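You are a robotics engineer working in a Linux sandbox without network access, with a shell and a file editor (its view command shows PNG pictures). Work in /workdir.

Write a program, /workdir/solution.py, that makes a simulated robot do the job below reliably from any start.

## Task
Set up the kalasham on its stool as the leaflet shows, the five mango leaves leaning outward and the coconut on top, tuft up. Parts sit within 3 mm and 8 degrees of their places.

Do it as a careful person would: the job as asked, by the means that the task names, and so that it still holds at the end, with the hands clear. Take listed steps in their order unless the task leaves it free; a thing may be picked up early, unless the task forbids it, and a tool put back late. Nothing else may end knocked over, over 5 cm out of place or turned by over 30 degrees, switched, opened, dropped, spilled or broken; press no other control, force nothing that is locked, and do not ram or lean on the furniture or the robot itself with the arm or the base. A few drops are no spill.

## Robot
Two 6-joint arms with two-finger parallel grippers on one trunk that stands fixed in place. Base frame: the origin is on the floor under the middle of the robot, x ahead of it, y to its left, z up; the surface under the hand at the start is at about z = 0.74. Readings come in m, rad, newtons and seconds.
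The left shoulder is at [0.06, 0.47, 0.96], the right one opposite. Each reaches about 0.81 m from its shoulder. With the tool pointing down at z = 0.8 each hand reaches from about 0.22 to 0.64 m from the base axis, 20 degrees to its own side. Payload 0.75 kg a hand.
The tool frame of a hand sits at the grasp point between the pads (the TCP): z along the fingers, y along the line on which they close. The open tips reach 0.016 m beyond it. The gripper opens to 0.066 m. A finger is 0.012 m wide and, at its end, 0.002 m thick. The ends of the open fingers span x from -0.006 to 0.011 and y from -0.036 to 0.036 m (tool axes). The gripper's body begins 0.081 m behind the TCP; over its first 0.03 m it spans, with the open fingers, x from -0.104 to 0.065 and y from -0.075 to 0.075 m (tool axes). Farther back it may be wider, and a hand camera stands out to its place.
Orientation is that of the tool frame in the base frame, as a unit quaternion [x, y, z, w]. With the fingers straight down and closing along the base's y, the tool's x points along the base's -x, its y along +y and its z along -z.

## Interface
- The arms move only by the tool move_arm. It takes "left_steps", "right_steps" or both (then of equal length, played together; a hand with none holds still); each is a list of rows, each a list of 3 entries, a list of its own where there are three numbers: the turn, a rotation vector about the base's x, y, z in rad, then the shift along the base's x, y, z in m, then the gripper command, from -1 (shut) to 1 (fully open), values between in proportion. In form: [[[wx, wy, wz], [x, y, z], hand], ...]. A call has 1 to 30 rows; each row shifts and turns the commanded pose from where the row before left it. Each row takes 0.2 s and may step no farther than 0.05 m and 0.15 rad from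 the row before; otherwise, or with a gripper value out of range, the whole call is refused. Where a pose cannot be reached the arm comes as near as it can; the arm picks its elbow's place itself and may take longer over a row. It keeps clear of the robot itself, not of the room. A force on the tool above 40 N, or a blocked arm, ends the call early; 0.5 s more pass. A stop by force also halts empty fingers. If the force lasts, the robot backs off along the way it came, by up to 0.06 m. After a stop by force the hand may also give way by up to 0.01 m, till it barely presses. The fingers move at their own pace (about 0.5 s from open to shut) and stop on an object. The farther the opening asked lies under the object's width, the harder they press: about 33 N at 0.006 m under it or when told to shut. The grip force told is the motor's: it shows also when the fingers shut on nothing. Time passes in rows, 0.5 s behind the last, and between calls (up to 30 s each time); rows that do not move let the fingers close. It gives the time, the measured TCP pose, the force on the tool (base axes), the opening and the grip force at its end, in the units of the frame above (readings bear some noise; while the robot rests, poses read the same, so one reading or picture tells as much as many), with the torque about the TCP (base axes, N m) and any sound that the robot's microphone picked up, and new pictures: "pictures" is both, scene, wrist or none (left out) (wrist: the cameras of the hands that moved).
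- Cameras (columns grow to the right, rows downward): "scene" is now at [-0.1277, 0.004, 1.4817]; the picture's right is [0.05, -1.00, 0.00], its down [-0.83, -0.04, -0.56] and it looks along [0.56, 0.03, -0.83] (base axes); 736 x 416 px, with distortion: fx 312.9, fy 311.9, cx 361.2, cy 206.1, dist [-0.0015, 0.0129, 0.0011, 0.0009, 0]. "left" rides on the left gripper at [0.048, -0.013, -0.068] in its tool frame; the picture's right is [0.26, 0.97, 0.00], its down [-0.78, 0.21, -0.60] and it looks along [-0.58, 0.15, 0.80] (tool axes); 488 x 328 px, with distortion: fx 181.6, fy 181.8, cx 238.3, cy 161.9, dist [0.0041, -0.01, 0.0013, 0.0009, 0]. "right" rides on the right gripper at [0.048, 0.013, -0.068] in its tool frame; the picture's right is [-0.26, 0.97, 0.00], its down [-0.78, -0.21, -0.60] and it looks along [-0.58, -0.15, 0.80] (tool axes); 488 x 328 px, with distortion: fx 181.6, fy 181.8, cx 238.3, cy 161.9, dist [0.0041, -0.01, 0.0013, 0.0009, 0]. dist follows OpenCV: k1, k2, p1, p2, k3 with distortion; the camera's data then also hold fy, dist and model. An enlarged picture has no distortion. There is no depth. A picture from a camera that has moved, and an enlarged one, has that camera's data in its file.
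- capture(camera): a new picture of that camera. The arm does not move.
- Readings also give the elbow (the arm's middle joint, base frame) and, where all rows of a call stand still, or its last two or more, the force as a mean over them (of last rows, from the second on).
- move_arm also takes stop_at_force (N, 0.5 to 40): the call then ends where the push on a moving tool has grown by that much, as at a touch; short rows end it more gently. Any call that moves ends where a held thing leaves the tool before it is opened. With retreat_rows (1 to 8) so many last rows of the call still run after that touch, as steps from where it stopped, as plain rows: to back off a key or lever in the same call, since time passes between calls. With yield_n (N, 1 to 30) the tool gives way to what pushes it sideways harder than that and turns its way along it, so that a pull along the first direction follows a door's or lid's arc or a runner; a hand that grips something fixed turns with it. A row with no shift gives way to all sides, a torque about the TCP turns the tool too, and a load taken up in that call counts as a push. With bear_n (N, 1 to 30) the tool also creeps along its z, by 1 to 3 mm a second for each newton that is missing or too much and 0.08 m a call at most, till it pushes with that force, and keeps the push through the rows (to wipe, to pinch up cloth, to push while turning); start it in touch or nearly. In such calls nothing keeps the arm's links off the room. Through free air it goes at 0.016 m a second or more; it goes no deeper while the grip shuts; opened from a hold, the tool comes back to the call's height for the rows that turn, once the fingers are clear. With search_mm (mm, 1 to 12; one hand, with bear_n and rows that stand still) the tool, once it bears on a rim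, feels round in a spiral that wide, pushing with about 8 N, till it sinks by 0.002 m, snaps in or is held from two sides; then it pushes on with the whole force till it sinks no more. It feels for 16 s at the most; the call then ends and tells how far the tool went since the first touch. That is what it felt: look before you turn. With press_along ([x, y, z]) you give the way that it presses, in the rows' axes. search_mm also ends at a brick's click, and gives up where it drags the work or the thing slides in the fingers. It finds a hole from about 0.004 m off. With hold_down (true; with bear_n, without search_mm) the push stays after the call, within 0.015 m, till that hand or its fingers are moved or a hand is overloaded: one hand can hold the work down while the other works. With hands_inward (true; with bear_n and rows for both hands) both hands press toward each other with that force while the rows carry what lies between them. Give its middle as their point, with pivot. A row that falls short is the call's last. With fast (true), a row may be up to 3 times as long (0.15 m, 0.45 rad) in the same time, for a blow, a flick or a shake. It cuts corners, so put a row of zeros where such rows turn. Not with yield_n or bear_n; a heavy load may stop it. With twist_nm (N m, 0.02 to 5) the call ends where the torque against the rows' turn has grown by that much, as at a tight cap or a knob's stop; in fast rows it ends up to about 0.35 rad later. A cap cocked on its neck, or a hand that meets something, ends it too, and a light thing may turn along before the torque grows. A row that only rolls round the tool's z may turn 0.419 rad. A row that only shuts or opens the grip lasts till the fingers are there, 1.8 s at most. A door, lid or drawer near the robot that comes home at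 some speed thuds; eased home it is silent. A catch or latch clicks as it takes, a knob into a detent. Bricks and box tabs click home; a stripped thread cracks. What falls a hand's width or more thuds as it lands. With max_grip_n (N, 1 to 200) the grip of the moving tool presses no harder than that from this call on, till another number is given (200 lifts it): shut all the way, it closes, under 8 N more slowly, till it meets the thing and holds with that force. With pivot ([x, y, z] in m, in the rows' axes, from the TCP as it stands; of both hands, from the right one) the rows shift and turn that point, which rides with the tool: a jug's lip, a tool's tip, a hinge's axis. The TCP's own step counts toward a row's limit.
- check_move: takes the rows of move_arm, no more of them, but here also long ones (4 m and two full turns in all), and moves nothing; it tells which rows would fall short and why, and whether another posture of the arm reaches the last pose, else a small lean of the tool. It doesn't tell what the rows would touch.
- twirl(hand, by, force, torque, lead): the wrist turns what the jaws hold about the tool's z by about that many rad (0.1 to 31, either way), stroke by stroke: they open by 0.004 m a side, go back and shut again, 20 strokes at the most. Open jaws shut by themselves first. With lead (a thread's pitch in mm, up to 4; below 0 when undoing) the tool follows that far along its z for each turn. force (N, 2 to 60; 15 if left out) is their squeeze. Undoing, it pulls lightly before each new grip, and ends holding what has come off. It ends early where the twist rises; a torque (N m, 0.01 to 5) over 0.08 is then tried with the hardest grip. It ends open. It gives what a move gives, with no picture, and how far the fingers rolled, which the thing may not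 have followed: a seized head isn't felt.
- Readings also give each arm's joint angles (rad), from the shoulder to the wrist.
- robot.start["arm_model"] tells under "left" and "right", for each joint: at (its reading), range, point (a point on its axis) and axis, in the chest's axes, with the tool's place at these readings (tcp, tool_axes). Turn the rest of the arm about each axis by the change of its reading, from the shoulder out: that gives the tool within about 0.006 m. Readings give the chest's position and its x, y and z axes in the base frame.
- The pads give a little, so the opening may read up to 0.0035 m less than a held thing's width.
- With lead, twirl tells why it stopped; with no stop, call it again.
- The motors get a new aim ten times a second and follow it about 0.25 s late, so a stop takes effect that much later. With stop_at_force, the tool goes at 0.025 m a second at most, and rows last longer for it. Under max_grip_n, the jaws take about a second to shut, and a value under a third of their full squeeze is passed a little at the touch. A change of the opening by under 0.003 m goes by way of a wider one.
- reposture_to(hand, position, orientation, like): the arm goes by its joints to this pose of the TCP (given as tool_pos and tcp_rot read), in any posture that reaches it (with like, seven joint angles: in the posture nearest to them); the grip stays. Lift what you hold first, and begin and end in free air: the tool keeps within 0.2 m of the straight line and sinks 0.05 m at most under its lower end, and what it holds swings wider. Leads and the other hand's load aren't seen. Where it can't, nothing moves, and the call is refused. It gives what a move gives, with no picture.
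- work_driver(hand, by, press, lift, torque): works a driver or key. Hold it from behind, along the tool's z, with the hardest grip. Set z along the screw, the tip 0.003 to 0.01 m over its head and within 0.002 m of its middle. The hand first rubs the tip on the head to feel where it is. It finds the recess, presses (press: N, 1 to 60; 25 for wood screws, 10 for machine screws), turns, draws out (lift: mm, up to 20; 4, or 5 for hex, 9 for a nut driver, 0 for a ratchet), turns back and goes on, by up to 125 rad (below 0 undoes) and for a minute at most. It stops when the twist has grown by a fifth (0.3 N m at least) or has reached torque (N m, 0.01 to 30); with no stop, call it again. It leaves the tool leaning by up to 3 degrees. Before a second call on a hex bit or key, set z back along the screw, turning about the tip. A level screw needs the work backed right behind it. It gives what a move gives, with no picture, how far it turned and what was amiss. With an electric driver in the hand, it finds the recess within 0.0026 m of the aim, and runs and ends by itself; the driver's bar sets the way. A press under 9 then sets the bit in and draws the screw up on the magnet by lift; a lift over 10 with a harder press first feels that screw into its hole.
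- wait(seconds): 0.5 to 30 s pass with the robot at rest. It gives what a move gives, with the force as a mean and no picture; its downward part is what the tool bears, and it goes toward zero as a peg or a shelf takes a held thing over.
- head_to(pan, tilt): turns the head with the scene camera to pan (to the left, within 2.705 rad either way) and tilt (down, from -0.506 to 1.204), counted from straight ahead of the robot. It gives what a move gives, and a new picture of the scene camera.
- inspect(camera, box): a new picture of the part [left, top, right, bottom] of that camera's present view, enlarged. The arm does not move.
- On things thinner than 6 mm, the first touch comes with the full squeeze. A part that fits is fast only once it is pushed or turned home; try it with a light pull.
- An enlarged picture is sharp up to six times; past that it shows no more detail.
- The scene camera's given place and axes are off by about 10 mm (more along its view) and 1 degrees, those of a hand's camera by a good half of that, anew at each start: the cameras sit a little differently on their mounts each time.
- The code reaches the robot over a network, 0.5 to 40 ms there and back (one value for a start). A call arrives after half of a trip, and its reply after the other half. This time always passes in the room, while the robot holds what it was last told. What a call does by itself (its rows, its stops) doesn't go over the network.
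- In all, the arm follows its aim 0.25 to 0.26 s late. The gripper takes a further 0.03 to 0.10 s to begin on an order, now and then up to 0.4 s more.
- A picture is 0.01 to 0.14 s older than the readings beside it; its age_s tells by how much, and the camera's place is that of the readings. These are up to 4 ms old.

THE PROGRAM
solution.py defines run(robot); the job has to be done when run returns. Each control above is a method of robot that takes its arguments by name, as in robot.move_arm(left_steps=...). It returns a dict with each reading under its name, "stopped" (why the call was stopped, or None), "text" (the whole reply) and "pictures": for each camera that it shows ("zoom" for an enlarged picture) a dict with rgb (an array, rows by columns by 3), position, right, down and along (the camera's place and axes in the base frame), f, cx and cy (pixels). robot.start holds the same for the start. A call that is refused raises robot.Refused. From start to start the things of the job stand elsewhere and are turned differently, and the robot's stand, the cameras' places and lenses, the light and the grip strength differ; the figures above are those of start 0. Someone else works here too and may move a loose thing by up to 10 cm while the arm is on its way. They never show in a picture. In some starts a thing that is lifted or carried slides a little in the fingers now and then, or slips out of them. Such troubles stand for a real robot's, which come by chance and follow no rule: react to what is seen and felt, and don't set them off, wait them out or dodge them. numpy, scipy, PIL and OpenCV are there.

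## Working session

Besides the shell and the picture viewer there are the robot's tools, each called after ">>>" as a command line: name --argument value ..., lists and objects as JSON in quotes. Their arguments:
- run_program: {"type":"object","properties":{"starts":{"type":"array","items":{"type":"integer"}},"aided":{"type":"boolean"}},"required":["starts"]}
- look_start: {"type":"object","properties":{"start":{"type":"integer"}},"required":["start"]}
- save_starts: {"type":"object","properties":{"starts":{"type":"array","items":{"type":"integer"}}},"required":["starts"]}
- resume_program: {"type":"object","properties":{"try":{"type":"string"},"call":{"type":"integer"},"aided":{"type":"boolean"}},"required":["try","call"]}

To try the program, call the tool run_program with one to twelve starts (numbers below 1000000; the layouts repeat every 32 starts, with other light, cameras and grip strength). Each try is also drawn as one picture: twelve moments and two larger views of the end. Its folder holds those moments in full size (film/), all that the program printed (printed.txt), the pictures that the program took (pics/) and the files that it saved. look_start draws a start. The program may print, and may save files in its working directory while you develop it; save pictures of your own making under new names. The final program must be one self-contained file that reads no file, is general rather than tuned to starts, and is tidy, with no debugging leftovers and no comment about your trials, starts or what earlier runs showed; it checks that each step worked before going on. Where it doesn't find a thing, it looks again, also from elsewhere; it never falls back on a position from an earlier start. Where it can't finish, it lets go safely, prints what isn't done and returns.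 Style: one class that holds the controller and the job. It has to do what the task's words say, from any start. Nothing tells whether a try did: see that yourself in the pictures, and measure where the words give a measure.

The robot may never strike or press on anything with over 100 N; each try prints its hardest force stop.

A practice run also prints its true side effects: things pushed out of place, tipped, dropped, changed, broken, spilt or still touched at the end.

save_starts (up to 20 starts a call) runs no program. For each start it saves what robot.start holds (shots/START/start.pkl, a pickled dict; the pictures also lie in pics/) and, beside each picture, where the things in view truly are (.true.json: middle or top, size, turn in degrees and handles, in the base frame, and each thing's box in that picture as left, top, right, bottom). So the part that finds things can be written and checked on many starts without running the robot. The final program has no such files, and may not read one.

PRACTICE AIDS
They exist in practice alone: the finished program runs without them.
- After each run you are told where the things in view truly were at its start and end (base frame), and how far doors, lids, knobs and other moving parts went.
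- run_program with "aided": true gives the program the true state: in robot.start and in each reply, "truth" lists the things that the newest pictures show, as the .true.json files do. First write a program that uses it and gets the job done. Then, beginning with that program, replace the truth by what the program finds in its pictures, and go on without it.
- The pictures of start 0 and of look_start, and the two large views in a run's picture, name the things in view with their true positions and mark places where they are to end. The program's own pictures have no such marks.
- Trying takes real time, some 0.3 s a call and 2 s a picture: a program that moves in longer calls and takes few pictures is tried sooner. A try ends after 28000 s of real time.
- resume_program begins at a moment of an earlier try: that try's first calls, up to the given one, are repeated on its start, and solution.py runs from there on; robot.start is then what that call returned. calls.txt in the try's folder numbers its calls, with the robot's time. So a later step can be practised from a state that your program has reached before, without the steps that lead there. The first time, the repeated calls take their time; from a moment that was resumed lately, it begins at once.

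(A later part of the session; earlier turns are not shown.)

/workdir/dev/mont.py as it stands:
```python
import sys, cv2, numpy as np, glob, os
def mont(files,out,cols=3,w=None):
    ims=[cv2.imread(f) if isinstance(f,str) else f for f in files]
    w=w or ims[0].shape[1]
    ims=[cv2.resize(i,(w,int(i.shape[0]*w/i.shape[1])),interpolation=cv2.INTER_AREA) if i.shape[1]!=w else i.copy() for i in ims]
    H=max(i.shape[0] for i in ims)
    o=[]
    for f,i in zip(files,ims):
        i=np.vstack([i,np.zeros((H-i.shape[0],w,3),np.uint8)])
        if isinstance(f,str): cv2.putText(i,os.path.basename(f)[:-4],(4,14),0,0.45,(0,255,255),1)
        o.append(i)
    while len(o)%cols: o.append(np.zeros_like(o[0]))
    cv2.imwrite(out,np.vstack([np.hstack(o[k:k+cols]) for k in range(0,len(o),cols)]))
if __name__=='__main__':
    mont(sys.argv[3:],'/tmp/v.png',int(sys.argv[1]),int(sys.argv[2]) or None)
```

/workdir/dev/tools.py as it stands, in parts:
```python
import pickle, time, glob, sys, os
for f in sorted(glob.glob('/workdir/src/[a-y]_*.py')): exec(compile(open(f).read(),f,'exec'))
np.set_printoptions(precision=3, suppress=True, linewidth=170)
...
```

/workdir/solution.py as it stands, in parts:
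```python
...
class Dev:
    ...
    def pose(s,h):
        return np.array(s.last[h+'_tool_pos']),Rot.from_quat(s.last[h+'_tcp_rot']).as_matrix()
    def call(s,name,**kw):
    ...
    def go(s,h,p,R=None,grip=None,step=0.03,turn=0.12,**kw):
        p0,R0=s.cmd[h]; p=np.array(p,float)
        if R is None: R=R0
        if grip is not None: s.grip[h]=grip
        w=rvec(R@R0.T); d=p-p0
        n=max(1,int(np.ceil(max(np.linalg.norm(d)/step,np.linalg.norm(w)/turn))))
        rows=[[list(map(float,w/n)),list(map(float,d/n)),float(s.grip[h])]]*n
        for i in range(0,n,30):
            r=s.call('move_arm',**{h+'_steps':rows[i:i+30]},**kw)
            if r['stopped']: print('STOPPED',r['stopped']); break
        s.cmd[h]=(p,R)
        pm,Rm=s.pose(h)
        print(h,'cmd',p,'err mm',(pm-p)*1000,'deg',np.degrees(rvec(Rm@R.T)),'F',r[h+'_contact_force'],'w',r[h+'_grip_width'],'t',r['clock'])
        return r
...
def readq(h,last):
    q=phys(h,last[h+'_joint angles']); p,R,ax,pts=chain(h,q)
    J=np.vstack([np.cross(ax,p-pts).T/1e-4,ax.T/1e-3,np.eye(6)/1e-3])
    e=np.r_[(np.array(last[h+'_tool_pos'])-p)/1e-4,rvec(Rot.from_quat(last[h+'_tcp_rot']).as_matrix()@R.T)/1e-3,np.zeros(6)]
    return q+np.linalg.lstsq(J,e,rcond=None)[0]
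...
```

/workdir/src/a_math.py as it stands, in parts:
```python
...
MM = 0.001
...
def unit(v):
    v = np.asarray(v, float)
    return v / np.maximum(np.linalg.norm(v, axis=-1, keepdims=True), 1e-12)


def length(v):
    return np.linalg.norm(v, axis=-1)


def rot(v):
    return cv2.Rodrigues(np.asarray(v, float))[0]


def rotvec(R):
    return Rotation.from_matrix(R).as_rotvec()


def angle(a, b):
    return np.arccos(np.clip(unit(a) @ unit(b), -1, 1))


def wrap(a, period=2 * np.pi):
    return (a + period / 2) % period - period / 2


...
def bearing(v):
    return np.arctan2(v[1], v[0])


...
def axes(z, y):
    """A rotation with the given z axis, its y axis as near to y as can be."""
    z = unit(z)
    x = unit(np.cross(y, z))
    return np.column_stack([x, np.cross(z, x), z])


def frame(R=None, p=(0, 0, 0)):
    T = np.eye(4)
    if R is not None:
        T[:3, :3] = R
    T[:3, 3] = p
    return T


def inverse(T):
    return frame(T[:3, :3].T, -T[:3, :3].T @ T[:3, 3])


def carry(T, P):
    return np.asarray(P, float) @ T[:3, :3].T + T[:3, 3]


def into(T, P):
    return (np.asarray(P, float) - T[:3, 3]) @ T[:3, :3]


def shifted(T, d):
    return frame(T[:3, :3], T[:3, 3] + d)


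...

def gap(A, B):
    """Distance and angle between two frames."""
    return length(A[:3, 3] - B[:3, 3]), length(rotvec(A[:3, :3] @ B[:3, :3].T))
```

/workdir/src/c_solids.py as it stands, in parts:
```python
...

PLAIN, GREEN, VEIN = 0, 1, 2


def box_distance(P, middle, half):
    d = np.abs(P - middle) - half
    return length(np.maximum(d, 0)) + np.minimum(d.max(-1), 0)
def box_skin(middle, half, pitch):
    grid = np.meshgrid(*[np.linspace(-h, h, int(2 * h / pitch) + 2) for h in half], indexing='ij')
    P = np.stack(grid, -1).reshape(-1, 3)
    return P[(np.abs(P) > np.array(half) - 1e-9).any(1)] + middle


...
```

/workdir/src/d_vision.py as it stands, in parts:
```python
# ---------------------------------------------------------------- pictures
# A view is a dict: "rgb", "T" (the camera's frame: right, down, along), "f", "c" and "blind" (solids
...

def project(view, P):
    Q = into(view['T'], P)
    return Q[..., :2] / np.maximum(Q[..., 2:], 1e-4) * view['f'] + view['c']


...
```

```bash
cd /workdir && cat > src/b_arm.py <<'E'
# ---------------------------------------------------------------- arms
# Postures are six motor angles: waist, shoulder, elbow, forearm roll, wrist pitch, wrist roll. An arm is
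# a dict of its dimensions; its "errors" say how the real one differs from the one that the readings assume.

HANDS = ('left', 'right')
SIDE = {'left': 1.0, 'right': -1.0}
LOWEST = np.array([-2.0, -1.2, 0.42, -2.95, 0.22, -2.95])
HIGHEST = np.array([2.0, 1.17, 2.85, 2.95, 2.1, 2.95])
WRIST_TO_TCP = 0.1997
FLANGE = np.array([[0, 0, 1.0], [0, 1, 0], [-1, 0, 0]])
# Expected size of the errors: joint zeros, shoulder place, link lengths, camera shift, camera turn.
ERROR_SPREAD = np.r_[[0.015] * 3, [0.05] * 3, [4 * MM] * 3, [2 * MM] * 3, [6 * MM] * 3, [0.01] * 3]


def make_arm(hand, mount, errors=np.zeros(len(ERROR_SPREAD))):
    return dict(zero=errors[:6], shoulder=np.array([0.06, 0.47 * SIDE[hand], 0.96]) + errors[6:9],
                links=np.array([0.06, 0.3, 0.3]) + errors[9:12],
                mount=frame(rot(errors[15:18]) @ mount[:3, :3], mount[:3, 3] + errors[12:15]))


def linkage(arm, q):
    """Tool frames and elbow places for postures."""
    q = np.asarray(q, float) + arm['zero']
    ahead, upper, fore = arm['links']
    waist = spin(2, q[..., 0])
    elbow = arm['shoulder'] + waist @ spin(1, q[..., 1]) @ np.array([ahead, 0, upper])
    forearm = waist @ spin(1, q[..., 1] + q[..., 2] - np.pi / 2)
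    hand = forearm @ spin(0, q[..., 3]) @ spin(1, q[..., 4]) @ spin(0, q[..., 5])
    return frame(hand @ FLANGE, elbow + forearm[..., 0] * fore + hand[..., 0] * WRIST_TO_TCP), elbow


def postures(arm, T, flip=1.0):
    """Postures for tool frames, elbow up; a frame out of reach gives a straight elbow."""
    ahead, upper, fore = arm['links']
    long, bend = np.hypot(ahead, upper), np.arctan2(ahead, upper)
    wrist = T[..., :3, 3] - T[..., :3, 2] * WRIST_TO_TCP - arm['shoulder']
    waist = np.arctan2(wrist[..., 1], wrist[..., 0])
    fold = np.arccos(np.clip((length(wrist) ** 2 - long ** 2 - fore ** 2) / (2 * long * fore), -1, 1))
    shoulder = (np.arctan2(length(wrist[..., :2]), wrist[..., 2]) - bend
                - np.arctan2(fore * np.sin(fold), long + fore * np.cos(fold)))
    M = spin(1, np.pi / 2 - shoulder - fold - bend) @ spin(2, -waist) @ T[..., :3, :3] @ FLANGE.T
    return np.stack([waist, shoulder, fold + bend, np.arctan2(flip * M[..., 1, 0], -flip * M[..., 2, 0]),
                     flip * np.arccos(np.clip(M[..., 0, 0], -1, 1)),
                     np.arctan2(flip * M[..., 0, 1], flip * M[..., 0, 2])], -1) - arm['zero']


def slack(q):
    """How far postures stay inside the working range of the joints (below 0: outside)."""
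    return np.minimum(q - LOWEST, HIGHEST - q).min(-1)


def rest_posture(hand):
    return np.array([-0.1 * SIDE[hand], -0.3, 1.6, 0, 1.6, 0])


E
python3 - <<'E'
import re
s=open('/workdir/src/a_math.py').read()
s=s.replace('''def frame(R=None, p=(0, 0, 0)):
    T = np.eye(4)
    if R is not None:
        T[:3, :3] = R
    T[:3, 3] = p
    return T


def inverse(T):
    return frame(T[:3, :3].T, -T[:3, :3].T @ T[:3, 3])


def carry(T, P):
    return np.asarray(P, float) @ T[:3, :3].T + T[:3, 3]


def into(T, P):
    return (np.asarray(P, float) - T[:3, 3]) @ T[:3, :3]


def shifted(T, d):
    return frame(T[:3, :3], T[:3, 3] + d)
''','''def frame(R=np.eye(3), p=(0, 0, 0)):
    T = np.zeros(np.broadcast_shapes(np.shape(R)[:-2], np.shape(p)[:-1]) + (4, 4))
    T[..., :3, :3], T[..., :3, 3], T[..., 3, 3] = R, p, 1
    return T


def inverse(T):
    R = np.swapaxes(T[..., :3, :3], -1, -2)
    return frame(R, -(R @ T[..., :3, 3:])[..., 0])


def carry(T, P):
    """Points of a frame in its parent; several frames give several sets of points."""
    P = np.asarray(P, float)
    origin = T[..., :3, 3] if P.ndim == 1 else T[..., None, :3, 3]
    return P @ np.swapaxes(T[..., :3, :3], -1, -2) + origin


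def into(T, P):
    return carry(inverse(T), P)


def shifted(T, d):
    return frame(T[..., :3, :3], T[..., :3, 3] + d)
''')
s=s.replace('''def rotvec(R):''','''def spin(axis, a):
    """Rotations about a coordinate axis."""
    i, j = (axis + 1) % 3, (axis + 2) % 3
    R = np.zeros(np.shape(a) + (3, 3))
    R[..., axis, axis] = 1
    R[..., i, i] = R[..., j, j] = np.cos(a)
    R[..., j, i], R[..., i, j] = np.sin(a), -np.sin(a)
    return R


def rotvec(R):''')
s=s.replace("np.arccos(np.clip(unit(a) @ unit(b), -1, 1))","np.arccos(np.clip((unit(a) * unit(b)).sum(-1), -1, 1))")
s=s.replace("np.arctan2(v[1], v[0])","np.arctan2(v[..., 1], v[..., 0])")
s=s.replace("return np.column_stack([x, np.cross(z, x), z])","return np.stack(np.broadcast_arrays(x, np.cross(z, x), z), -1)")
s=s.replace('''def gap(A, B):''','''def combinations(*choices):
    """Every combination of the choices, as one flat array for each."""
    return [column.ravel() for column in np.meshgrid(*choices, indexing='ij')]


def gap(A, B):''')
open('/workdir/src/a_math.py','w').write(s)
E
cat > src/m_core.py <<'E'
# ---------------------------------------------------------------- the controller and the job

class Kalasham:
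    """Builds the kalasham: it looks, plans, moves, and checks each step in its pictures."""

    def __init__(self, robot):
        self.robot, self.reply = robot, robot.start
        self.random = np.random.default_rng(1)
        self.lens = {name: robot.start['pictures'][name] for name in ('scene',) + HANDS}
        self.mount = {hand: inverse(self.read_frame(hand)) @ camera_frame(self.lens[hand]) for hand in HANDS}
        self.nominal = {hand: make_arm(hand, self.mount[hand]) for hand in HANDS}
        self.arm = dict(self.nominal)
        self.head = camera_frame(self.lens['scene'])
        self.aim = {hand: self.read_frame(hand) for hand in HANDS}
        self.opening = {hand: WIDEST for hand in HANDS}
        self.held = {hand: None for hand in HANDS}
        self.things = {}

    # ------------------------------------------------------------ readings and motion

    def read_frame(self, hand):
        return frame(Rotation.from_quat(self.reply[hand + '_tcp_rot']).as_matrix(), self.reply[hand + '_tool_pos'])

    def posture(self, hand, read=None):
        """The motor angles, from the tool's frame as it is read, which is finer than the joint readings."""
        joints = np.delete(self.reply[hand + '_joint angles'], 2) * np.where([1, 0, 0, 1, 0, 1], -SIDE[hand], 1)
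        if abs(joints[4]) < 0.1:
            return joints
        read = self.read_frame(hand) if read is None else read
        return joints + wrap(postures(self.nominal[hand], read, np.sign(joints[4])) - joints)

    def tool(self, hand):
        """Where the tool really is."""
        return linkage(self.arm[hand], self.posture(hand))[0]

    def width(self, hand):
        return self.reply[hand + '_grip_width']

    def play(self, hand, way, still=0, **options):
        """Sends postures as rows, one each. Gives False if the arm was stopped."""
        frames = list(linkage(self.nominal[hand], np.reshape(way, (-1, 6)))[0])
        frames += (frames[-1:] or [self.aim[hand]]) * still
        grip = float(np.clip(2 * self.opening[hand] / WIDEST - 1, -1, 1))
        while frames:
            rows = []
            for T in frames[:30]:
                last, self.aim[hand] = self.aim[hand], T
                rows.append([rotvec(T[:3, :3] @ last[:3, :3].T).tolist(), (T - last)[:3, 3].tolist(), grip])
            frames = frames[30:]
            self.reply = self.robot.move_arm(**{hand + '_steps': rows}, **options)
            if self.reply['stopped'] or 'out of reach' in self.reply['text']:
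                self.aim[hand] = self.read_frame(hand)
                return False
        return True

    def aimed(self, hand):
        """The posture that the arm was last told."""
        return self.posture(hand, self.aim[hand])

    def paced(self, hand, corners, pace=1.0):
        """Postures a row apart along a way from the last aim through the corners, eased at both ends."""
        corners = np.vstack([self.aimed(hand), corners])
        fine = np.vstack([np.linspace(a, b, 24, endpoint=False) for a, b in zip(corners, corners[1:])] + [corners[-1]])
        T = linkage(self.nominal[hand], fine)[0]
        turn = length(rotvec(T[1:, :3, :3] @ np.swapaxes(T[:-1, :3, :3], 1, 2)))
        cost = np.max([length(np.diff(T[:, :3, 3], axis=0)) / 0.042, turn / 0.13,
                       np.abs(np.diff(fine, axis=0)).max(1) / 0.16], 0) / pace
        done = np.r_[0, np.cumsum(cost + 1e-9)]
        count = int(np.ceil(done[-1] + 0.7))
        shares = np.minimum(0.5 + 0.5 * np.minimum(np.arange(count), np.arange(count)[::-1]), 1)
        shares = shares if shares.sum() >= done[-1] else np.r_[shares[:1], 1, shares[1:]]
        at = np.cumsum(shares) / shares.sum() * done[-1]
        return np.column_stack([np.interp(at, done, column) for column in fine.T])

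    def move(self, hand, corners, pace=1.0, still=0):
        return self.play(hand, self.paced(hand, corners, pace), still)

    # ------------------------------------------------------------ looking

    def eye(self, camera):
        """A view without a picture: what the camera would show now."""
        T = self.head if camera == 'scene' else self.tool(camera) @ self.arm[camera]['mount']
        return lens_view(self.lens[camera], T)

    def look(self, camera, points=None, box=None):
        """An enlarged picture that holds the points, as a view from where the camera really is."""
        height, width = self.lens[camera]['rgb'].shape[:2]
        size = np.array([width, height])
        if points is not None:
            uv = np.clip(project(self.eye(camera), points), 0, size)
            half = np.clip(((uv.max(0) - uv.min(0)) / 2 / size).max(), 1 / 12, 0.5) * size
            middle = np.clip((uv.max(0) + uv.min(0)) / 2, half, size - half)
            box = np.r_[middle - half, middle + half]
        box = [int(round(x)) for x in ((0, 0, width, height) if box is None else box)]
        picture = self.robot.inspect(camera=camera, box=box)['pictures']['zoom']
        view = dict(lens_view(picture, self.head), camera=camera)
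        if camera != 'scene':
            view['q'] = self.posture(camera, camera_frame(picture) @ inverse(self.mount[camera]))
            view['T'] = linkage(self.arm[camera], view['q'])[0] @ self.arm[camera]['mount']
        return view

    def overview(self):
        """The whole work area through the head's camera, put together from enlarged pictures."""
        size = np.array(self.lens['scene']['rgb'].shape[1::-1])
        uv = np.clip(project(self.eye('scene'), WORK_AREA), 0, size)
        tile = size // 4
        counts = np.ceil((uv.max(0) - uv.min(0)) / (tile - 4)).astype(int)
        low = np.minimum(uv.min(0), size - tile)
        high = np.maximum(uv.max(0) - tile, low)
        corners = np.column_stack(combinations(*[np.linspace(*span) for span in zip(low, high, counts)])).astype(int)
        return mosaic([self.look('scene', box=np.r_[corner, corner + tile]) for corner in corners])

E
python3 - <<'E'
s=open('/workdir/src/d_vision.py').read()
s=s.replace('''def project(view, P):''','''def camera_frame(picture):
    u, _, v = np.linalg.svd(np.column_stack([picture['right'], picture['down'], picture['along']]))
    return frame(u @ v, picture['position'])


def lens_view(picture, T):
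    return dict(rgb=picture['rgb'], T=T, f=picture['f'], c=np.array([picture['cx'], picture['cy']]), blind=[])


def mosaic(views):
    """One view from several that were taken from the same place."""
    f, c = views[0]['f'], np.max([view['c'] for view in views], 0)
    size = np.max([c - view['c'] + view['rgb'].shape[1::-1] for view in views], 0).astype(int)
    rgb = np.zeros((size[1], size[0], 3), np.uint8)
    for view in views:
        k = f / view['f']
        cv2.warpAffine(view['rgb'], np.column_stack([k * np.eye(2), c - k * view['c']]), tuple(size), rgb,
                       borderMode=cv2.BORDER_TRANSPARENT)
    return dict(views[0], rgb=rgb, c=c)


def project(view, P):''',1)
open('/workdir/src/d_vision.py','w').write(s)
s=open('/workdir/src/c_solids.py').read()
s=s.replace('''PLAIN, GREEN, VEIN = 0, 1, 2
''','''PLAIN, GREEN, VEIN = 0, 1, 2
TABLE, FELT = 0.74, 0.749
WIDEST = 0.066
WORK_AREA = np.array([(x, y, z) for x in (0.19, 0.88) for y in (-0.58, 0.58) for z in (TABLE, 0.88)])
''',1)
open('/workdir/src/c_solids.py','w').write(s)
E
cat > dev/rec.py <<'E'


# ======== development harness
import pickle, time, sys, os, traceback
np.set_printoptions(precision=3, suppress=True, linewidth=170)
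class Recorder:
    def __init__(s,robot):
        s.robot=robot; s.start=robot.start; s.Refused=robot.Refused; s.n=0; s.file=open('log.pkl','wb'); s.truth=robot.start.get('truth'); s.put('start',{},robot.start)
    def put(s,name,kw,r):
        r=dict(r); r['pictures']={c:{k:v for k,v in p.items() if k!='rgb'} for c,p in r.get('pictures',{}).items()}
        pickle.dump((name,kw,r),s.file); s.file.flush()
    def __getattr__(s,name):
        def call(**kw):
            r=getattr(s.robot,name)(**kw); s.n+=1; s.put(name,kw,r)
            if r.get('truth'): s.truth=r['truth']
            if r.get('stopped') or 'out of reach' in r.get('text',''): print('!! call',s.n,r.get('stopped'),[l for l in r['text'].split('\n') if 'reach' in l])
            return r
        return call
def true(robot,name): return [t for t in robot.start['truth'] if name in t['name']]
def slim(view): return {k:v for k,v in view.items() if k not in('tones','blind')}
E
cat > dev/build.sh <<'E'
#!/bin/sh
# usage: dev/build.sh [experiment]   (no argument: the final program)
cd /workdir
if [ -n "$1" ]; then cat src/[a-y]_*.py dev/rec.py dev/$1.py > solution.py; else cat src/[a-z]_*.py > solution.py; fi
python3 -c "compile(open('solution.py').read(),'solution.py','exec')"
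E
chmod +x dev/build.sh
cat > dev/s1.py <<'E'
def run(robot):
    k=Kalasham(Recorder(robot))
    for h in HANDS: k.move(h,[rest_posture(h)])
    v=k.overview()
    c=np.array(true(robot,'stool')[0]['centre'])
    z=k.look('scene',c+box_skin(0*c,np.ones(3)*0.06,1))
    pickle.dump((slim(v),slim(z),robot.start['truth'],{h:k.posture(h) for h in HANDS}),open('survey.pkl','wb'))
    cv2.imwrite('survey.png',v['rgb'][...,::-1])
E
python3 - <<'E'
s=open('/workdir/dev/tools.py').read()
s=s.replace("for f in sorted(glob.glob('/workdir/src/[a-y]_*.py')): exec(compile(open(f).read(),f,'exec'))","_src=''.join(open(f).read() for f in sorted(glob.glob('/workdir/src/[a-y]_*.py'))); open('/tmp/lib.py','w').write(_src); exec(compile(_src,'/tmp/lib.py','exec'))")
open('/workdir/dev/tools.py','w').write(s)
E
dev/build.sh s1 && cat > /tmp/t.py <<'E'
import sys; sys.path.insert(0,'/workdir/dev')
from tools import *
s=pickle.load(open('shots/3/start.pkl','rb'))
class R: start=s
k=Kalasham(R)
for h in HANDS:
    print(k.posture(h), s[h+'_joint angles'], gap(k.tool(h),k.read_frame(h)))
    w=k.paced(h,[rest_posture(h)]); T=linkage(k.nominal[h],w)[0]; print(length(np.diff(T[:,:3,3],axis=0)), T[-1,:3,3])
print(project(k.eye('scene'),WORK_AREA))
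E
python3 /tmp/t.py
```

```text
[-1.086  0.488  0.935 -0.     1.744 -1.08 ] [1.086, 0.489, 0.0, 0.935, 0.002, 1.742, 1.08] (np.float64(2.2473876566261383e-16), np.float64(4.0988434170274214e-16))
[0.041 0.041 0.041 0.041 0.041 0.041 0.041 0.041 0.041 0.041 0.02 ] [0.364 0.439 1.151]
[ 0.193  0.101  1.519 -0.002  1.544  0.191] [0.192, 0.101, 0.0, 1.518, 0.0, 1.543, 0.19] (np.float64(0.0), np.float64(2.344256615445389e-16))
[0.036 0.036 0.036 0.018] [ 0.364 -0.439  1.151]
[[563.077 291.584]
 [593.054 263.74 ]
 [ 98.98  341.64 ]
 [ 54.726 318.442]
 [471.914 136.878]
 [481.885 106.062]
 [180.854 156.486]
 [163.337 125.152]]
```

>>> run_program --starts '[32,33,34,35,36,37,38,39,40,41,42,43]' --aided true

```text
start 32: the program ran to its end; ended at 6 s after 15 calls; force stops 0; side effects: none; picture: runs/009_start32/film.png
truly, at the start (base frame, m): kalasham stool middle [0.497, -0.019, 0.764], turned -34.0 degrees; brass pot ring middle [0.333, 0.012, 0.759], turned 84.0 degrees; kalasham pot middle [0.525, 0.152, 0.798], turned 9.0 degrees; marigold ring middle [0.447, 0.361, 0.757], turned 4.0 degrees; brass leaf collar middle [0.376, -0.211, 0.765], turned -7.0 degrees; enamel mango leaf middle [0.553, -0.17, 0.797], turned 0.0 degrees; enamel mango leaf middle [0.428, -0.329, 0.751], turned 30.0 degrees; enamel mango leaf middle [0.583, -0.234, 0.751], turned -39.0 degrees; enamel mango leaf middle [0.611, -0.469, 0.741], turned -56.0 degrees; enamel mango leaf middle [0.577, -0.376, 0.746], turned -20.0 degrees; turmeric coconut middle [0.687, 0.288, 0.808], turned -59.0 degrees; red felt board middle [0.5, -0.01, 0.753], turned -90.0 degrees
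truly, at the end (base frame, m): kalasham stool middle [0.497, -0.019, 0.764], turned -34.0 degrees; brass pot ring middle [0.333, 0.012, 0.759], turned 84.0 degrees; kalasham pot middle [0.525, 0.152, 0.798], turned 9.0 degrees; marigold ring middle [0.447, 0.361, 0.757], turned 4.0 degrees; brass leaf collar middle [0.376, -0.211, 0.765], turned -7.0 degrees; enamel mango leaf middle [0.553, -0.17, 0.797], turned 0.0 degrees; enamel mango leaf middle [0.428, -0.329, 0.751], turned 30.0 degrees; enamel mango leaf middle [0.583, -0.234, 0.751], turned -39.0 degrees; enamel mango leaf middle [0.611, -0.469, 0.741], turned -56.0 degrees; enamel mango leaf middle [0.577, -0.376, 0.746], turned -20.0 degrees; turmeric coconut middle [0.687, 0.288, 0.808], turned -59.0 degrees

start 33: the program ran to its end; ended at 6 s after 15 calls; force stops 0; side effects: none; picture: runs/009_start33/film.png
truly, at the start (base frame, m): kalasham stool middle [0.537, -0.031, 0.764], turned 76.0 degrees; brass pot ring middle [0.421, 0.168, 0.76], turned -80.0 degrees; kalasham pot middle [0.595, 0.169, 0.798], turned 38.0 degrees; marigold ring middle [0.387, 0.363, 0.757], turned 117.0 degrees; brass leaf collar middle [0.35, -0.231, 0.765], turned 27.0 degrees; enamel mango leaf middle [0.367, -0.018, 0.747], turned 102.0 degrees; enamel mango leaf middle [0.569, -0.198, 0.751], turned -34.0 degrees; enamel mango leaf middle [0.425, -0.328, 0.751], turned -116.0 degrees; enamel mango leaf middle [0.574, -0.361, 0.748], turned -108.0 degrees; enamel mango leaf middle [0.627, -0.358, 0.746], turned -31.0 degrees; turmeric coconut middle [0.57, 0.509, 0.774], turned 8.0 degrees; red felt board middle [0.5, -0.01, 0.753], turned -90.0 degrees
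truly, at the end (base frame, m): kalasham stool middle [0.537, -0.031, 0.764], turned 76.0 degrees; brass pot ring middle [0.421, 0.168, 0.76], turned -80.0 degrees; kalasham pot middle [0.595, 0.169, 0.798], turned 38.0 degrees; marigold ring middle [0.387, 0.363, 0.757], turned 117.0 degrees; brass leaf collar middle [0.35, -0.231, 0.765], turned 27.0 degrees; enamel mango leaf middle [0.367, -0.018, 0.747], turned 102.0 degrees; enamel mango leaf middle [0.569, -0.198, 0.751], turned -34.0 degrees; enamel mango leaf middle [0.425, -0.328, 0.751], turned -116.0 degrees; enamel mango leaf middle [0.574, -0.361, 0.748], turned -108.0 degrees; enamel mango leaf middle [0.627, -0.358, 0.746], turned -31.0 degrees; turmeric coconut middle [0.57, 0.509, 0.774], turned 8.0 degrees

start 34: the program ran to its end; ended at 6 s after 15 calls; force stops 0; side effects: none; picture: runs/009_start34/film.png
truly, at the start (base frame, m): kalasham stool middle [0.552, -0.035, 0.764], turned 117.0 degrees; brass pot ring middle [0.449, 0.162, 0.76], turned -173.0 degrees; kalasham pot middle [0.368, 0.052, 0.798], turned -86.0 degrees; marigold ring middle [0.409, 0.325, 0.757], turned -31.0 degrees; brass leaf collar middle [0.429, -0.227, 0.765], turned 94.0 degrees; enamel mango leaf middle [0.328, -0.093, 0.741], turned -90.0 degrees; enamel mango leaf middle [0.612, -0.29, 0.751], turned 155.0 degrees; enamel mango leaf middle [0.6, -0.459, 0.741], turned -60.0 degrees; enamel mango leaf middle [0.583, -0.25, 0.751], turned -40.0 degrees; enamel mango leaf middle [0.507, -0.371, 0.747], turned 60.0 degrees; turmeric coconut middle [0.6, 0.153, 0.817], turned -49.0 degrees; red felt board middle [0.499, -0.002, 0.753], turned -89.0 degrees
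truly, at the end (base frame, m): kalasham stool middle [0.552, -0.035, 0.764], turned 117.0 degrees; brass pot ring middle [0.449, 0.162, 0.76], turned -173.0 degrees; kalasham pot middle [0.368, 0.052, 0.798], turned -86.0 degrees; marigold ring middle [0.409, 0.325, 0.757], turned -31.0 degrees; brass leaf collar middle [0.429, -0.227, 0.765], turned 94.0 degrees; enamel mango leaf middle [0.328, -0.093, 0.741], turned -90.0 degrees; enamel mango leaf middle [0.612, -0.29, 0.751], turned 155.0 degrees; enamel mango leaf middle [0.6, -0.459, 0.741], turned -60.0 degrees; enamel mango leaf middle [0.583, -0.25, 0.751], turned -40.0 degrees; enamel mango leaf middle [0.507, -0.371, 0.747], turned 60.0 degrees; turmeric coconut middle [0.6, 0.153, 0.817], turned -49.0 degrees

start 35: the program ran to its end; ended at 5 s after 12 calls; force stops 0; side effects: none; picture: runs/009_start35/film.png
truly, at the start (base frame, m): kalasham stool middle [0.384, -0.091, 0.764], turned -12.0 degrees; brass pot ring middle [0.441, 0.104, 0.76], turned -50.0 degrees; kalasham pot middle [0.579, -0.094, 0.798], turned 23.0 degrees; marigold ring middle [0.417, 0.245, 0.757], turned -102.0 degrees; brass leaf collar middle [0.437, -0.274, 0.765], turned 98.0 degrees; enamel mango leaf middle [0.582, -0.518, 0.741], turned -5.0 degrees; enamel mango leaf middle [0.356, -0.242, 0.746], turned -125.0 degrees; enamel mango leaf middle [0.631, -0.332, 0.746], turned -73.0 degrees; enamel mango leaf middle [0.473, -0.523, 0.741], turned -126.0 degrees; enamel mango leaf middle [0.441, -0.437, 0.746], turned -40.0 degrees; turmeric coconut middle [0.741, 0.202, 0.773], turned 74.0 degrees; red felt board middle [0.487, -0.067, 0.753], turned -88.0 degrees
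truly, at the end (base frame, m): kalasham stool middle [0.384, -0.091, 0.764], turned -12.0 degrees; brass pot ring middle [0.441, 0.104, 0.76], turned -50.0 degrees; kalasham pot middle [0.579, -0.094, 0.798], turned 23.0 degrees; marigold ring middle [0.417, 0.245, 0.757], turned -102.0 degrees; brass leaf collar middle [0.437, -0.274, 0.765], turned 98.0 degrees; enamel mango leaf middle [0.582, -0.518, 0.741], turned -5.0 degrees; enamel mango leaf middle [0.356, -0.242, 0.746], turned -125.0 degrees; enamel mango leaf middle [0.631, -0.332, 0.746], turned -73.0 degrees; enamel mango leaf middle [0.473, -0.523, 0.741], turned -126.0 degrees; enamel mango leaf middle [0.441, -0.437, 0.746], turned -40.0 degrees; turmeric coconut middle [0.741, 0.202, 0.773], turned 74.0 degrees

start 36: the program ran to its end; ended at 6 s after 15 calls; force stops 0; side effects: none; picture: runs/009_start36/film.png
truly, at the start (base frame, m): kalasham stool middle [0.503, 0.001, 0.764], turned -173.0 degrees; brass pot ring middle [0.359, 0.061, 0.76], turned -148.0 degrees; kalasham pot middle [0.521, 0.184, 0.798], turned -96.0 degrees; marigold ring middle [0.386, 0.37, 0.757], turned -60.0 degrees; brass leaf collar middle [0.378, -0.232, 0.765], turned -125.0 degrees; enamel mango leaf middle [0.486, -0.116, 0.751], turned 25.0 degrees; enamel mango leaf middle [0.319, -0.044, 0.746], turned -132.0 degrees; enamel mango leaf middle [0.533, -0.302, 0.751], turned -97.0 degrees; enamel mango leaf middle [0.612, -0.237, 0.747], turned -3.0 degrees; enamel mango leaf middle [0.502, -0.417, 0.741], turned -14.0 degrees; turmeric coconut middle [0.548, 0.506, 0.773], turned -160.0 degrees; red felt board middle [0.45, -0.01, 0.753], turned -90.0 degrees
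truly, at the end (base frame, m): kalasham stool middle [0.503, 0.001, 0.764], turned -173.0 degrees; brass pot ring middle [0.359, 0.061, 0.76], turned -148.0 degrees; kalasham pot middle [0.521, 0.184, 0.798], turned -96.0 degrees; marigold ring middle [0.386, 0.37, 0.757], turned -60.0 degrees; brass leaf collar middle [0.378, -0.232, 0.765], turned -125.0 degrees; enamel mango leaf middle [0.486, -0.116, 0.751], turned 25.0 degrees; enamel mango leaf middle [0.319, -0.044, 0.746], turned -132.0 degrees; enamel mango leaf middle [0.533, -0.302, 0.751], turned -97.0 degrees; enamel mango leaf middle [0.612, -0.237, 0.747], turned -3.0 degrees; enamel mango leaf middle [0.502, -0.417, 0.741], turned -14.0 degrees; turmeric coconut middle [0.548, 0.506, 0.773], turned -160.0 degrees

start 37: the program ran to its end; ended at 6 s after 12 calls; force stops 0; side effects: none; picture: runs/009_start37/film.png
truly, at the start (base frame, m): kalasham stool middle [0.484, -0.027, 0.764], turned -91.0 degrees; brass pot ring middle [0.298, 0.051, 0.76], turned 1.0 degrees; kalasham pot middle [0.534, 0.166, 0.798], turned -75.0 degrees; marigold ring middle [0.313, 0.262, 0.757], turned -90.0 degrees; brass leaf collar middle [0.349, -0.222, 0.765], turned -5.0 degrees; enamel mango leaf middle [0.503, -0.179, 0.767], turned 127.0 degrees; enamel mango leaf middle [0.326, -0.035, 0.747], turned -9.0 degrees; enamel mango leaf middle [0.529, -0.244, 0.751], turned -52.0 degrees; enamel mango leaf middle [0.566, -0.37, 0.751], turned -97.0 degrees; enamel mango leaf middle [0.391, -0.335, 0.75], turned -180.0 degrees; turmeric coconut middle [0.45, 0.318, 0.817], turned -154.0 degrees; red felt board middle [0.454, -0.027, 0.753], turned -91.0 degrees
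truly, at the end (base frame, m): kalasham stool middle [0.484, -0.027, 0.764], turned -91.0 degrees; brass pot ring middle [0.298, 0.051, 0.76], turned 1.0 degrees; kalasham pot middle [0.534, 0.166, 0.798], turned -75.0 degrees; marigold ring middle [0.313, 0.262, 0.757], turned -90.0 degrees; brass leaf collar middle [0.349, -0.222, 0.765], turned -5.0 degrees; enamel mango leaf middle [0.503, -0.179, 0.767], turned 127.0 degrees; enamel mango leaf middle [0.326, -0.035, 0.747], turned -9.0 degrees; enamel mango leaf middle [0.529, -0.244, 0.751], turned -52.0 degrees; enamel mango leaf middle [0.566, -0.37, 0.751], turned -97.0 degrees; enamel mango leaf middle [0.391, -0.335, 0.75], turned -180.0 degrees; turmeric coconut middle [0.45, 0.318, 0.817], turned -154.0 degrees

start 38: the program ran to its end; ended at 5 s after 15 calls; force stops 0; side effects: none; picture: runs/009_start38/film.png
truly, at the start (base frame, m): kalasham stool middle [0.389, -0.063, 0.764], turned -145.0 degrees; brass pot ring middle [0.31, 0.108, 0.76], turned 71.0 degrees; kalasham pot middle [0.466, 0.117, 0.798], turned 89.0 degrees; marigold ring middle [0.437, 0.297, 0.757], turned -169.0 degrees; brass leaf collar middle [0.318, -0.265, 0.765], turned -88.0 degrees; enamel mango leaf middle [0.53, -0.251, 0.751], turned -64.0 degrees; enamel mango leaf middle [0.519, -0.138, 0.751], turned 6.0 degrees; enamel mango leaf middle [0.384, -0.41, 0.751], turned 101.0 degrees; enamel mango leaf middle [0.518, -0.415, 0.746], turned -86.0 degrees; enamel mango leaf middle [0.608, -0.336, 0.747], turned 179.0 degrees; turmeric coconut middle [0.608, 0.253, 0.817], turned 73.0 degrees; red felt board middle [0.45, -0.06, 0.753], turned -90.0 degrees; kalasham leaflet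 middle [0.743, -0.047, 0.873], turned -91.0 degrees
truly, at the end (base frame, m): kalasham stool middle [0.389, -0.063, 0.764], turned -145.0 degrees; brass pot ring middle [0.31, 0.108, 0.76], turned 71.0 degrees; kalasham pot middle [0.466, 0.117, 0.798], turned 89.0 degrees; marigold ring middle [0.437, 0.297, 0.757], turned -169.0 degrees; brass leaf collar middle [0.318, -0.265, 0.765], turned -88.0 degrees; enamel mango leaf middle [0.53, -0.251, 0.751], turned -64.0 degrees; enamel mango leaf middle [0.519, -0.138, 0.751], turned 6.0 degrees; enamel mango leaf middle [0.384, -0.41, 0.751], turned 101.0 degrees; enamel mango leaf middle [0.518, -0.415, 0.746], turned -86.0 degrees; enamel mango leaf middle [0.608, -0.336, 0.747], turned 179.0 degrees; turmeric coconut middle [0.608, 0.253, 0.817], turned 73.0 degrees

start 39: the program ran to its end; ended at 6 s after 15 calls; force stops 0; side effects: none; picture: runs/009_start39/film.png
truly, at the start (base frame, m): kalasham stool middle [0.471, 0.012, 0.764], turned 88.0 degrees; brass pot ring middle [0.389, 0.204, 0.76], turned -50.0 degrees; kalasham pot middle [0.522, 0.176, 0.798], turned -90.0 degrees; marigold ring middle [0.371, 0.363, 0.757], turned 142.0 degrees; brass leaf collar middle [0.369, -0.175, 0.765], turned -90.0 degrees; enamel mango leaf middle [0.41, -0.286, 0.751], turned -72.0 degrees; enamel mango leaf middle [0.335, -0.048, 0.751], turned -80.0 degrees; enamel mango leaf middle [0.453, -0.411, 0.754], turned 70.0 degrees; enamel mango leaf middle [0.541, -0.445, 0.742], turned -28.0 degrees; enamel mango leaf middle [0.548, -0.115, 0.751], turned 168.0 degrees; turmeric coconut middle [0.592, 0.385, 0.817], turned -22.0 degrees; red felt board middle [0.453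, 0.001, 0.753], turned -90.0 degrees
truly, at the end (base frame, m): kalasham stool middle [0.471, 0.012, 0.764], turned 88.0 degrees; brass pot ring middle [0.389, 0.204, 0.76], turned -50.0 degrees; kalasham pot middle [0.522, 0.176, 0.798], turned -90.0 degrees; marigold ring middle [0.371, 0.363, 0.757], turned 142.0 degrees; brass leaf collar middle [0.369, -0.175, 0.765], turned -90.0 degrees; enamel mango leaf middle [0.41, -0.286, 0.751], turned -72.0 degrees; enamel mango leaf middle [0.335, -0.048, 0.751], turned -80.0 degrees; enamel mango leaf middle [0.453, -0.411, 0.754], turned 70.0 degrees; enamel mango leaf middle [0.541, -0.445, 0.742], turned -28.0 degrees; enamel mango leaf middle [0.548, -0.115, 0.751], turned 168.0 degrees; turmeric coconut middle [0.592, 0.385, 0.817], turned -22.0 degrees

start 40: the program ran to its end; ended at 5 s after 12 calls; force stops 0; side effects: none; picture: runs/009_start40/film.png
truly, at the start (base frame, m): kalasham stool middle [0.51, -0.078, 0.764], turned -93.0 degrees; brass pot ring middle [0.432, 0.077, 0.76], turned -157.0 degrees; kalasham pot middle [0.553, 0.077, 0.798], turned 88.0 degrees; marigold ring middle [0.395, 0.247, 0.757], turned -4.0 degrees; brass leaf collar middle [0.332, -0.173, 0.763], turned 101.0 degrees; enamel mango leaf middle [0.426, -0.421, 0.747], turned 80.0 degrees; enamel mango leaf middle [0.631, -0.362, 0.747], turned -178.0 degrees; enamel mango leaf middle [0.474, -0.317, 0.767], turned -79.0 degrees; enamel mango leaf middle [0.63, -0.508, 0.741], turned -56.0 degrees; enamel mango leaf middle [0.426, -0.464, 0.746], turned 159.0 degrees; turmeric coconut middle [0.552, 0.431, 0.773], turned 172.0 degrees; red felt board middle [0.5, -0.06, 0.753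], turned -90.0 degrees
truly, at the end (base frame, m): kalasham stool middle [0.51, -0.078, 0.764], turned -93.0 degrees; brass pot ring middle [0.432, 0.077, 0.76], turned -157.0 degrees; kalasham pot middle [0.553, 0.077, 0.798], turned 88.0 degrees; marigold ring middle [0.395, 0.247, 0.757], turned -4.0 degrees; brass leaf collar middle [0.332, -0.173, 0.763], turned 101.0 degrees; enamel mango leaf middle [0.426, -0.421, 0.747], turned 80.0 degrees; enamel mango leaf middle [0.631, -0.362, 0.747], turned -178.0 degrees; enamel mango leaf middle [0.474, -0.317, 0.767], turned -79.0 degrees; enamel mango leaf middle [0.63, -0.508, 0.741], turned -56.0 degrees; enamel mango leaf middle [0.426, -0.464, 0.746], turned 159.0 degrees; turmeric coconut middle [0.552, 0.431, 0.773], turned 172.0 degrees

start 41: the program ran to its end; ended at 5 s after 15 calls; force stops 0; side effects: none; picture: runs/009_start41/film.png
truly, at the start (base frame, m): kalasham stool middle [0.53, -0.06, 0.764], turned -91.0 degrees; brass pot ring middle [0.347, -0.008, 0.76], turned 119.0 degrees; kalasham pot middle [0.544, 0.089, 0.798], turned -163.0 degrees; marigold ring middle [0.43, 0.294, 0.757], turned -111.0 degrees; brass leaf collar middle [0.341, -0.218, 0.765], turned -161.0 degrees; enamel mango leaf middle [0.545, -0.229, 0.751], turned 144.0 degrees; enamel mango leaf middle [0.546, -0.407, 0.748], turned 137.0 degrees; enamel mango leaf middle [0.535, -0.495, 0.741], turned -148.0 degrees; enamel mango leaf middle [0.44, -0.374, 0.751], turned 160.0 degrees; enamel mango leaf middle [0.624, -0.365, 0.751], turned -125.0 degrees; turmeric coconut middle [0.653, 0.23, 0.817], turned -12.0 degrees; red felt board middle [0.5, -0.06, 0.753], turned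 -91.0 degrees
truly, at the end (base frame, m): kalasham stool middle [0.53, -0.06, 0.764], turned -91.0 degrees; brass pot ring middle [0.347, -0.008, 0.76], turned 119.0 degrees; kalasham pot middle [0.544, 0.089, 0.798], turned -163.0 degrees; marigold ring middle [0.43, 0.294, 0.757], turned -111.0 degrees; brass leaf collar middle [0.341, -0.218, 0.765], turned -161.0 degrees; enamel mango leaf middle [0.545, -0.229, 0.751], turned 144.0 degrees; enamel mango leaf middle [0.546, -0.407, 0.748], turned 137.0 degrees; enamel mango leaf middle [0.535, -0.495, 0.741], turned -148.0 degrees; enamel mango leaf middle [0.44, -0.374, 0.751], turned 160.0 degrees; enamel mango leaf middle [0.624, -0.365, 0.751], turned -125.0 degrees; turmeric coconut middle [0.653, 0.23, 0.817], turned -12.0 degrees

start 42: the program ran to its end; ended at 5 s after 12 calls; force stops 0; side effects: none; picture: runs/009_start42/film.png
truly, at the start (base frame, m): kalasham stool middle [0.522, -0.005, 0.764], turned -91.0 degrees; brass pot ring middle [0.403, 0.178, 0.76], turned -95.0 degrees; kalasham pot middle [0.543, 0.152, 0.798], turned -128.0 degrees; marigold ring middle [0.365, 0.295, 0.757], turned -6.0 degrees; brass leaf collar middle [0.445, -0.159, 0.766], turned -91.0 degrees; enamel mango leaf middle [0.336, 0.02, 0.747], turned 8.0 degrees; enamel mango leaf middle [0.441, -0.352, 0.747], turned 58.0 degrees; enamel mango leaf middle [0.532, -0.107, 0.751], turned 134.0 degrees; enamel mango leaf middle [0.568, -0.365, 0.746], turned -113.0 degrees; enamel mango leaf middle [0.624, -0.237, 0.747], turned -106.0 degrees; turmeric coconut middle [0.802, 0.278, 0.773], turned 85.0 degrees; red felt board middle [0.492, -0.004, 0.753], turned -91.0 degrees
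truly, at the end (base frame, m): kalasham stool middle [0.522, -0.005, 0.764], turned -91.0 degrees; brass pot ring middle [0.403, 0.178, 0.76], turned -95.0 degrees; kalasham pot middle [0.543, 0.152, 0.798], turned -128.0 degrees; marigold ring middle [0.365, 0.295, 0.757], turned -6.0 degrees; brass leaf collar middle [0.445, -0.159, 0.766], turned -91.0 degrees; enamel mango leaf middle [0.336, 0.02, 0.747], turned 8.0 degrees; enamel mango leaf middle [0.441, -0.352, 0.747], turned 58.0 degrees; enamel mango leaf middle [0.532, -0.107, 0.751], turned 134.0 degrees; enamel mango leaf middle [0.568, -0.365, 0.746], turned -113.0 degrees; enamel mango leaf middle [0.624, -0.237, 0.747], turned -106.0 degrees; turmeric coconut middle [0.802, 0.278, 0.773], turned 85.0 degrees

start 43: the program ran to its end; ended at 5 s after 12 calls; force stops 0; side effects: none; picture: runs/009_start43/film.png
truly, at the start (base frame, m): kalasham stool middle [0.559, -0.071, 0.764], turned -12.0 degrees; brass pot ring middle [0.326, 0.055, 0.757], turned 126.0 degrees; kalasham pot middle [0.538, 0.097, 0.798], turned -110.0 degrees; marigold ring middle [0.407, 0.326, 0.757], turned 16.0 degrees; brass leaf collar middle [0.356, -0.207, 0.765], turned 87.0 degrees; enamel mango leaf middle [0.514, -0.468, 0.754], turned 87.0 degrees; enamel mango leaf middle [0.452, -0.408, 0.746], turned 70.0 degrees; enamel mango leaf middle [0.618, -0.425, 0.746], turned -115.0 degrees; enamel mango leaf middle [0.584, -0.257, 0.751], turned -143.0 degrees; enamel mango leaf middle [0.552, -0.385, 0.75], turned 80.0 degrees; turmeric coconut middle [0.646, 0.232, 0.817], turned 145.0 degrees; red felt board middle [0.5, -0.06, 0.753], turned -90.0 degrees
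truly, at the end (base frame, m): kalasham stool middle [0.559, -0.071, 0.764], turned -12.0 degrees; brass pot ring middle [0.326, 0.055, 0.757], turned 126.0 degrees; kalasham pot middle [0.538, 0.097, 0.798], turned -110.0 degrees; marigold ring middle [0.407, 0.326, 0.757], turned 16.0 degrees; brass leaf collar middle [0.356, -0.207, 0.765], turned 87.0 degrees; enamel mango leaf middle [0.514, -0.468, 0.754], turned 87.0 degrees; enamel mango leaf middle [0.452, -0.408, 0.746], turned 70.0 degrees; enamel mango leaf middle [0.618, -0.425, 0.746], turned -115.0 degrees; enamel mango leaf middle [0.584, -0.257, 0.751], turned -143.0 degrees; enamel mango leaf middle [0.552, -0.385, 0.75], turned 80.0 degrees; turmeric coconut middle [0.646, 0.232, 0.817], turned 145.0 degrees
```

```bash
cd /workdir && python3 - <<'E'
import sys; sys.path.insert(0,'dev')
from mont import *
fs=sorted(glob.glob('runs/009*/survey.png')); ims=[]
for f in fs[:6]:
    i=cv2.imread(f); print(i.shape); h,w=i.shape[:2]; ims.append(i[:int(h*0.85),int(w*0.1):int(w*0.93)])
mont(ims,'/tmp/v.png',2,980)
E
```

```text
(1039, 2258, 3)
(1084, 2299, 3)
(980, 2421, 3)
(804, 1853, 3)
(960, 2259, 3)
(807, 2097, 3)
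```

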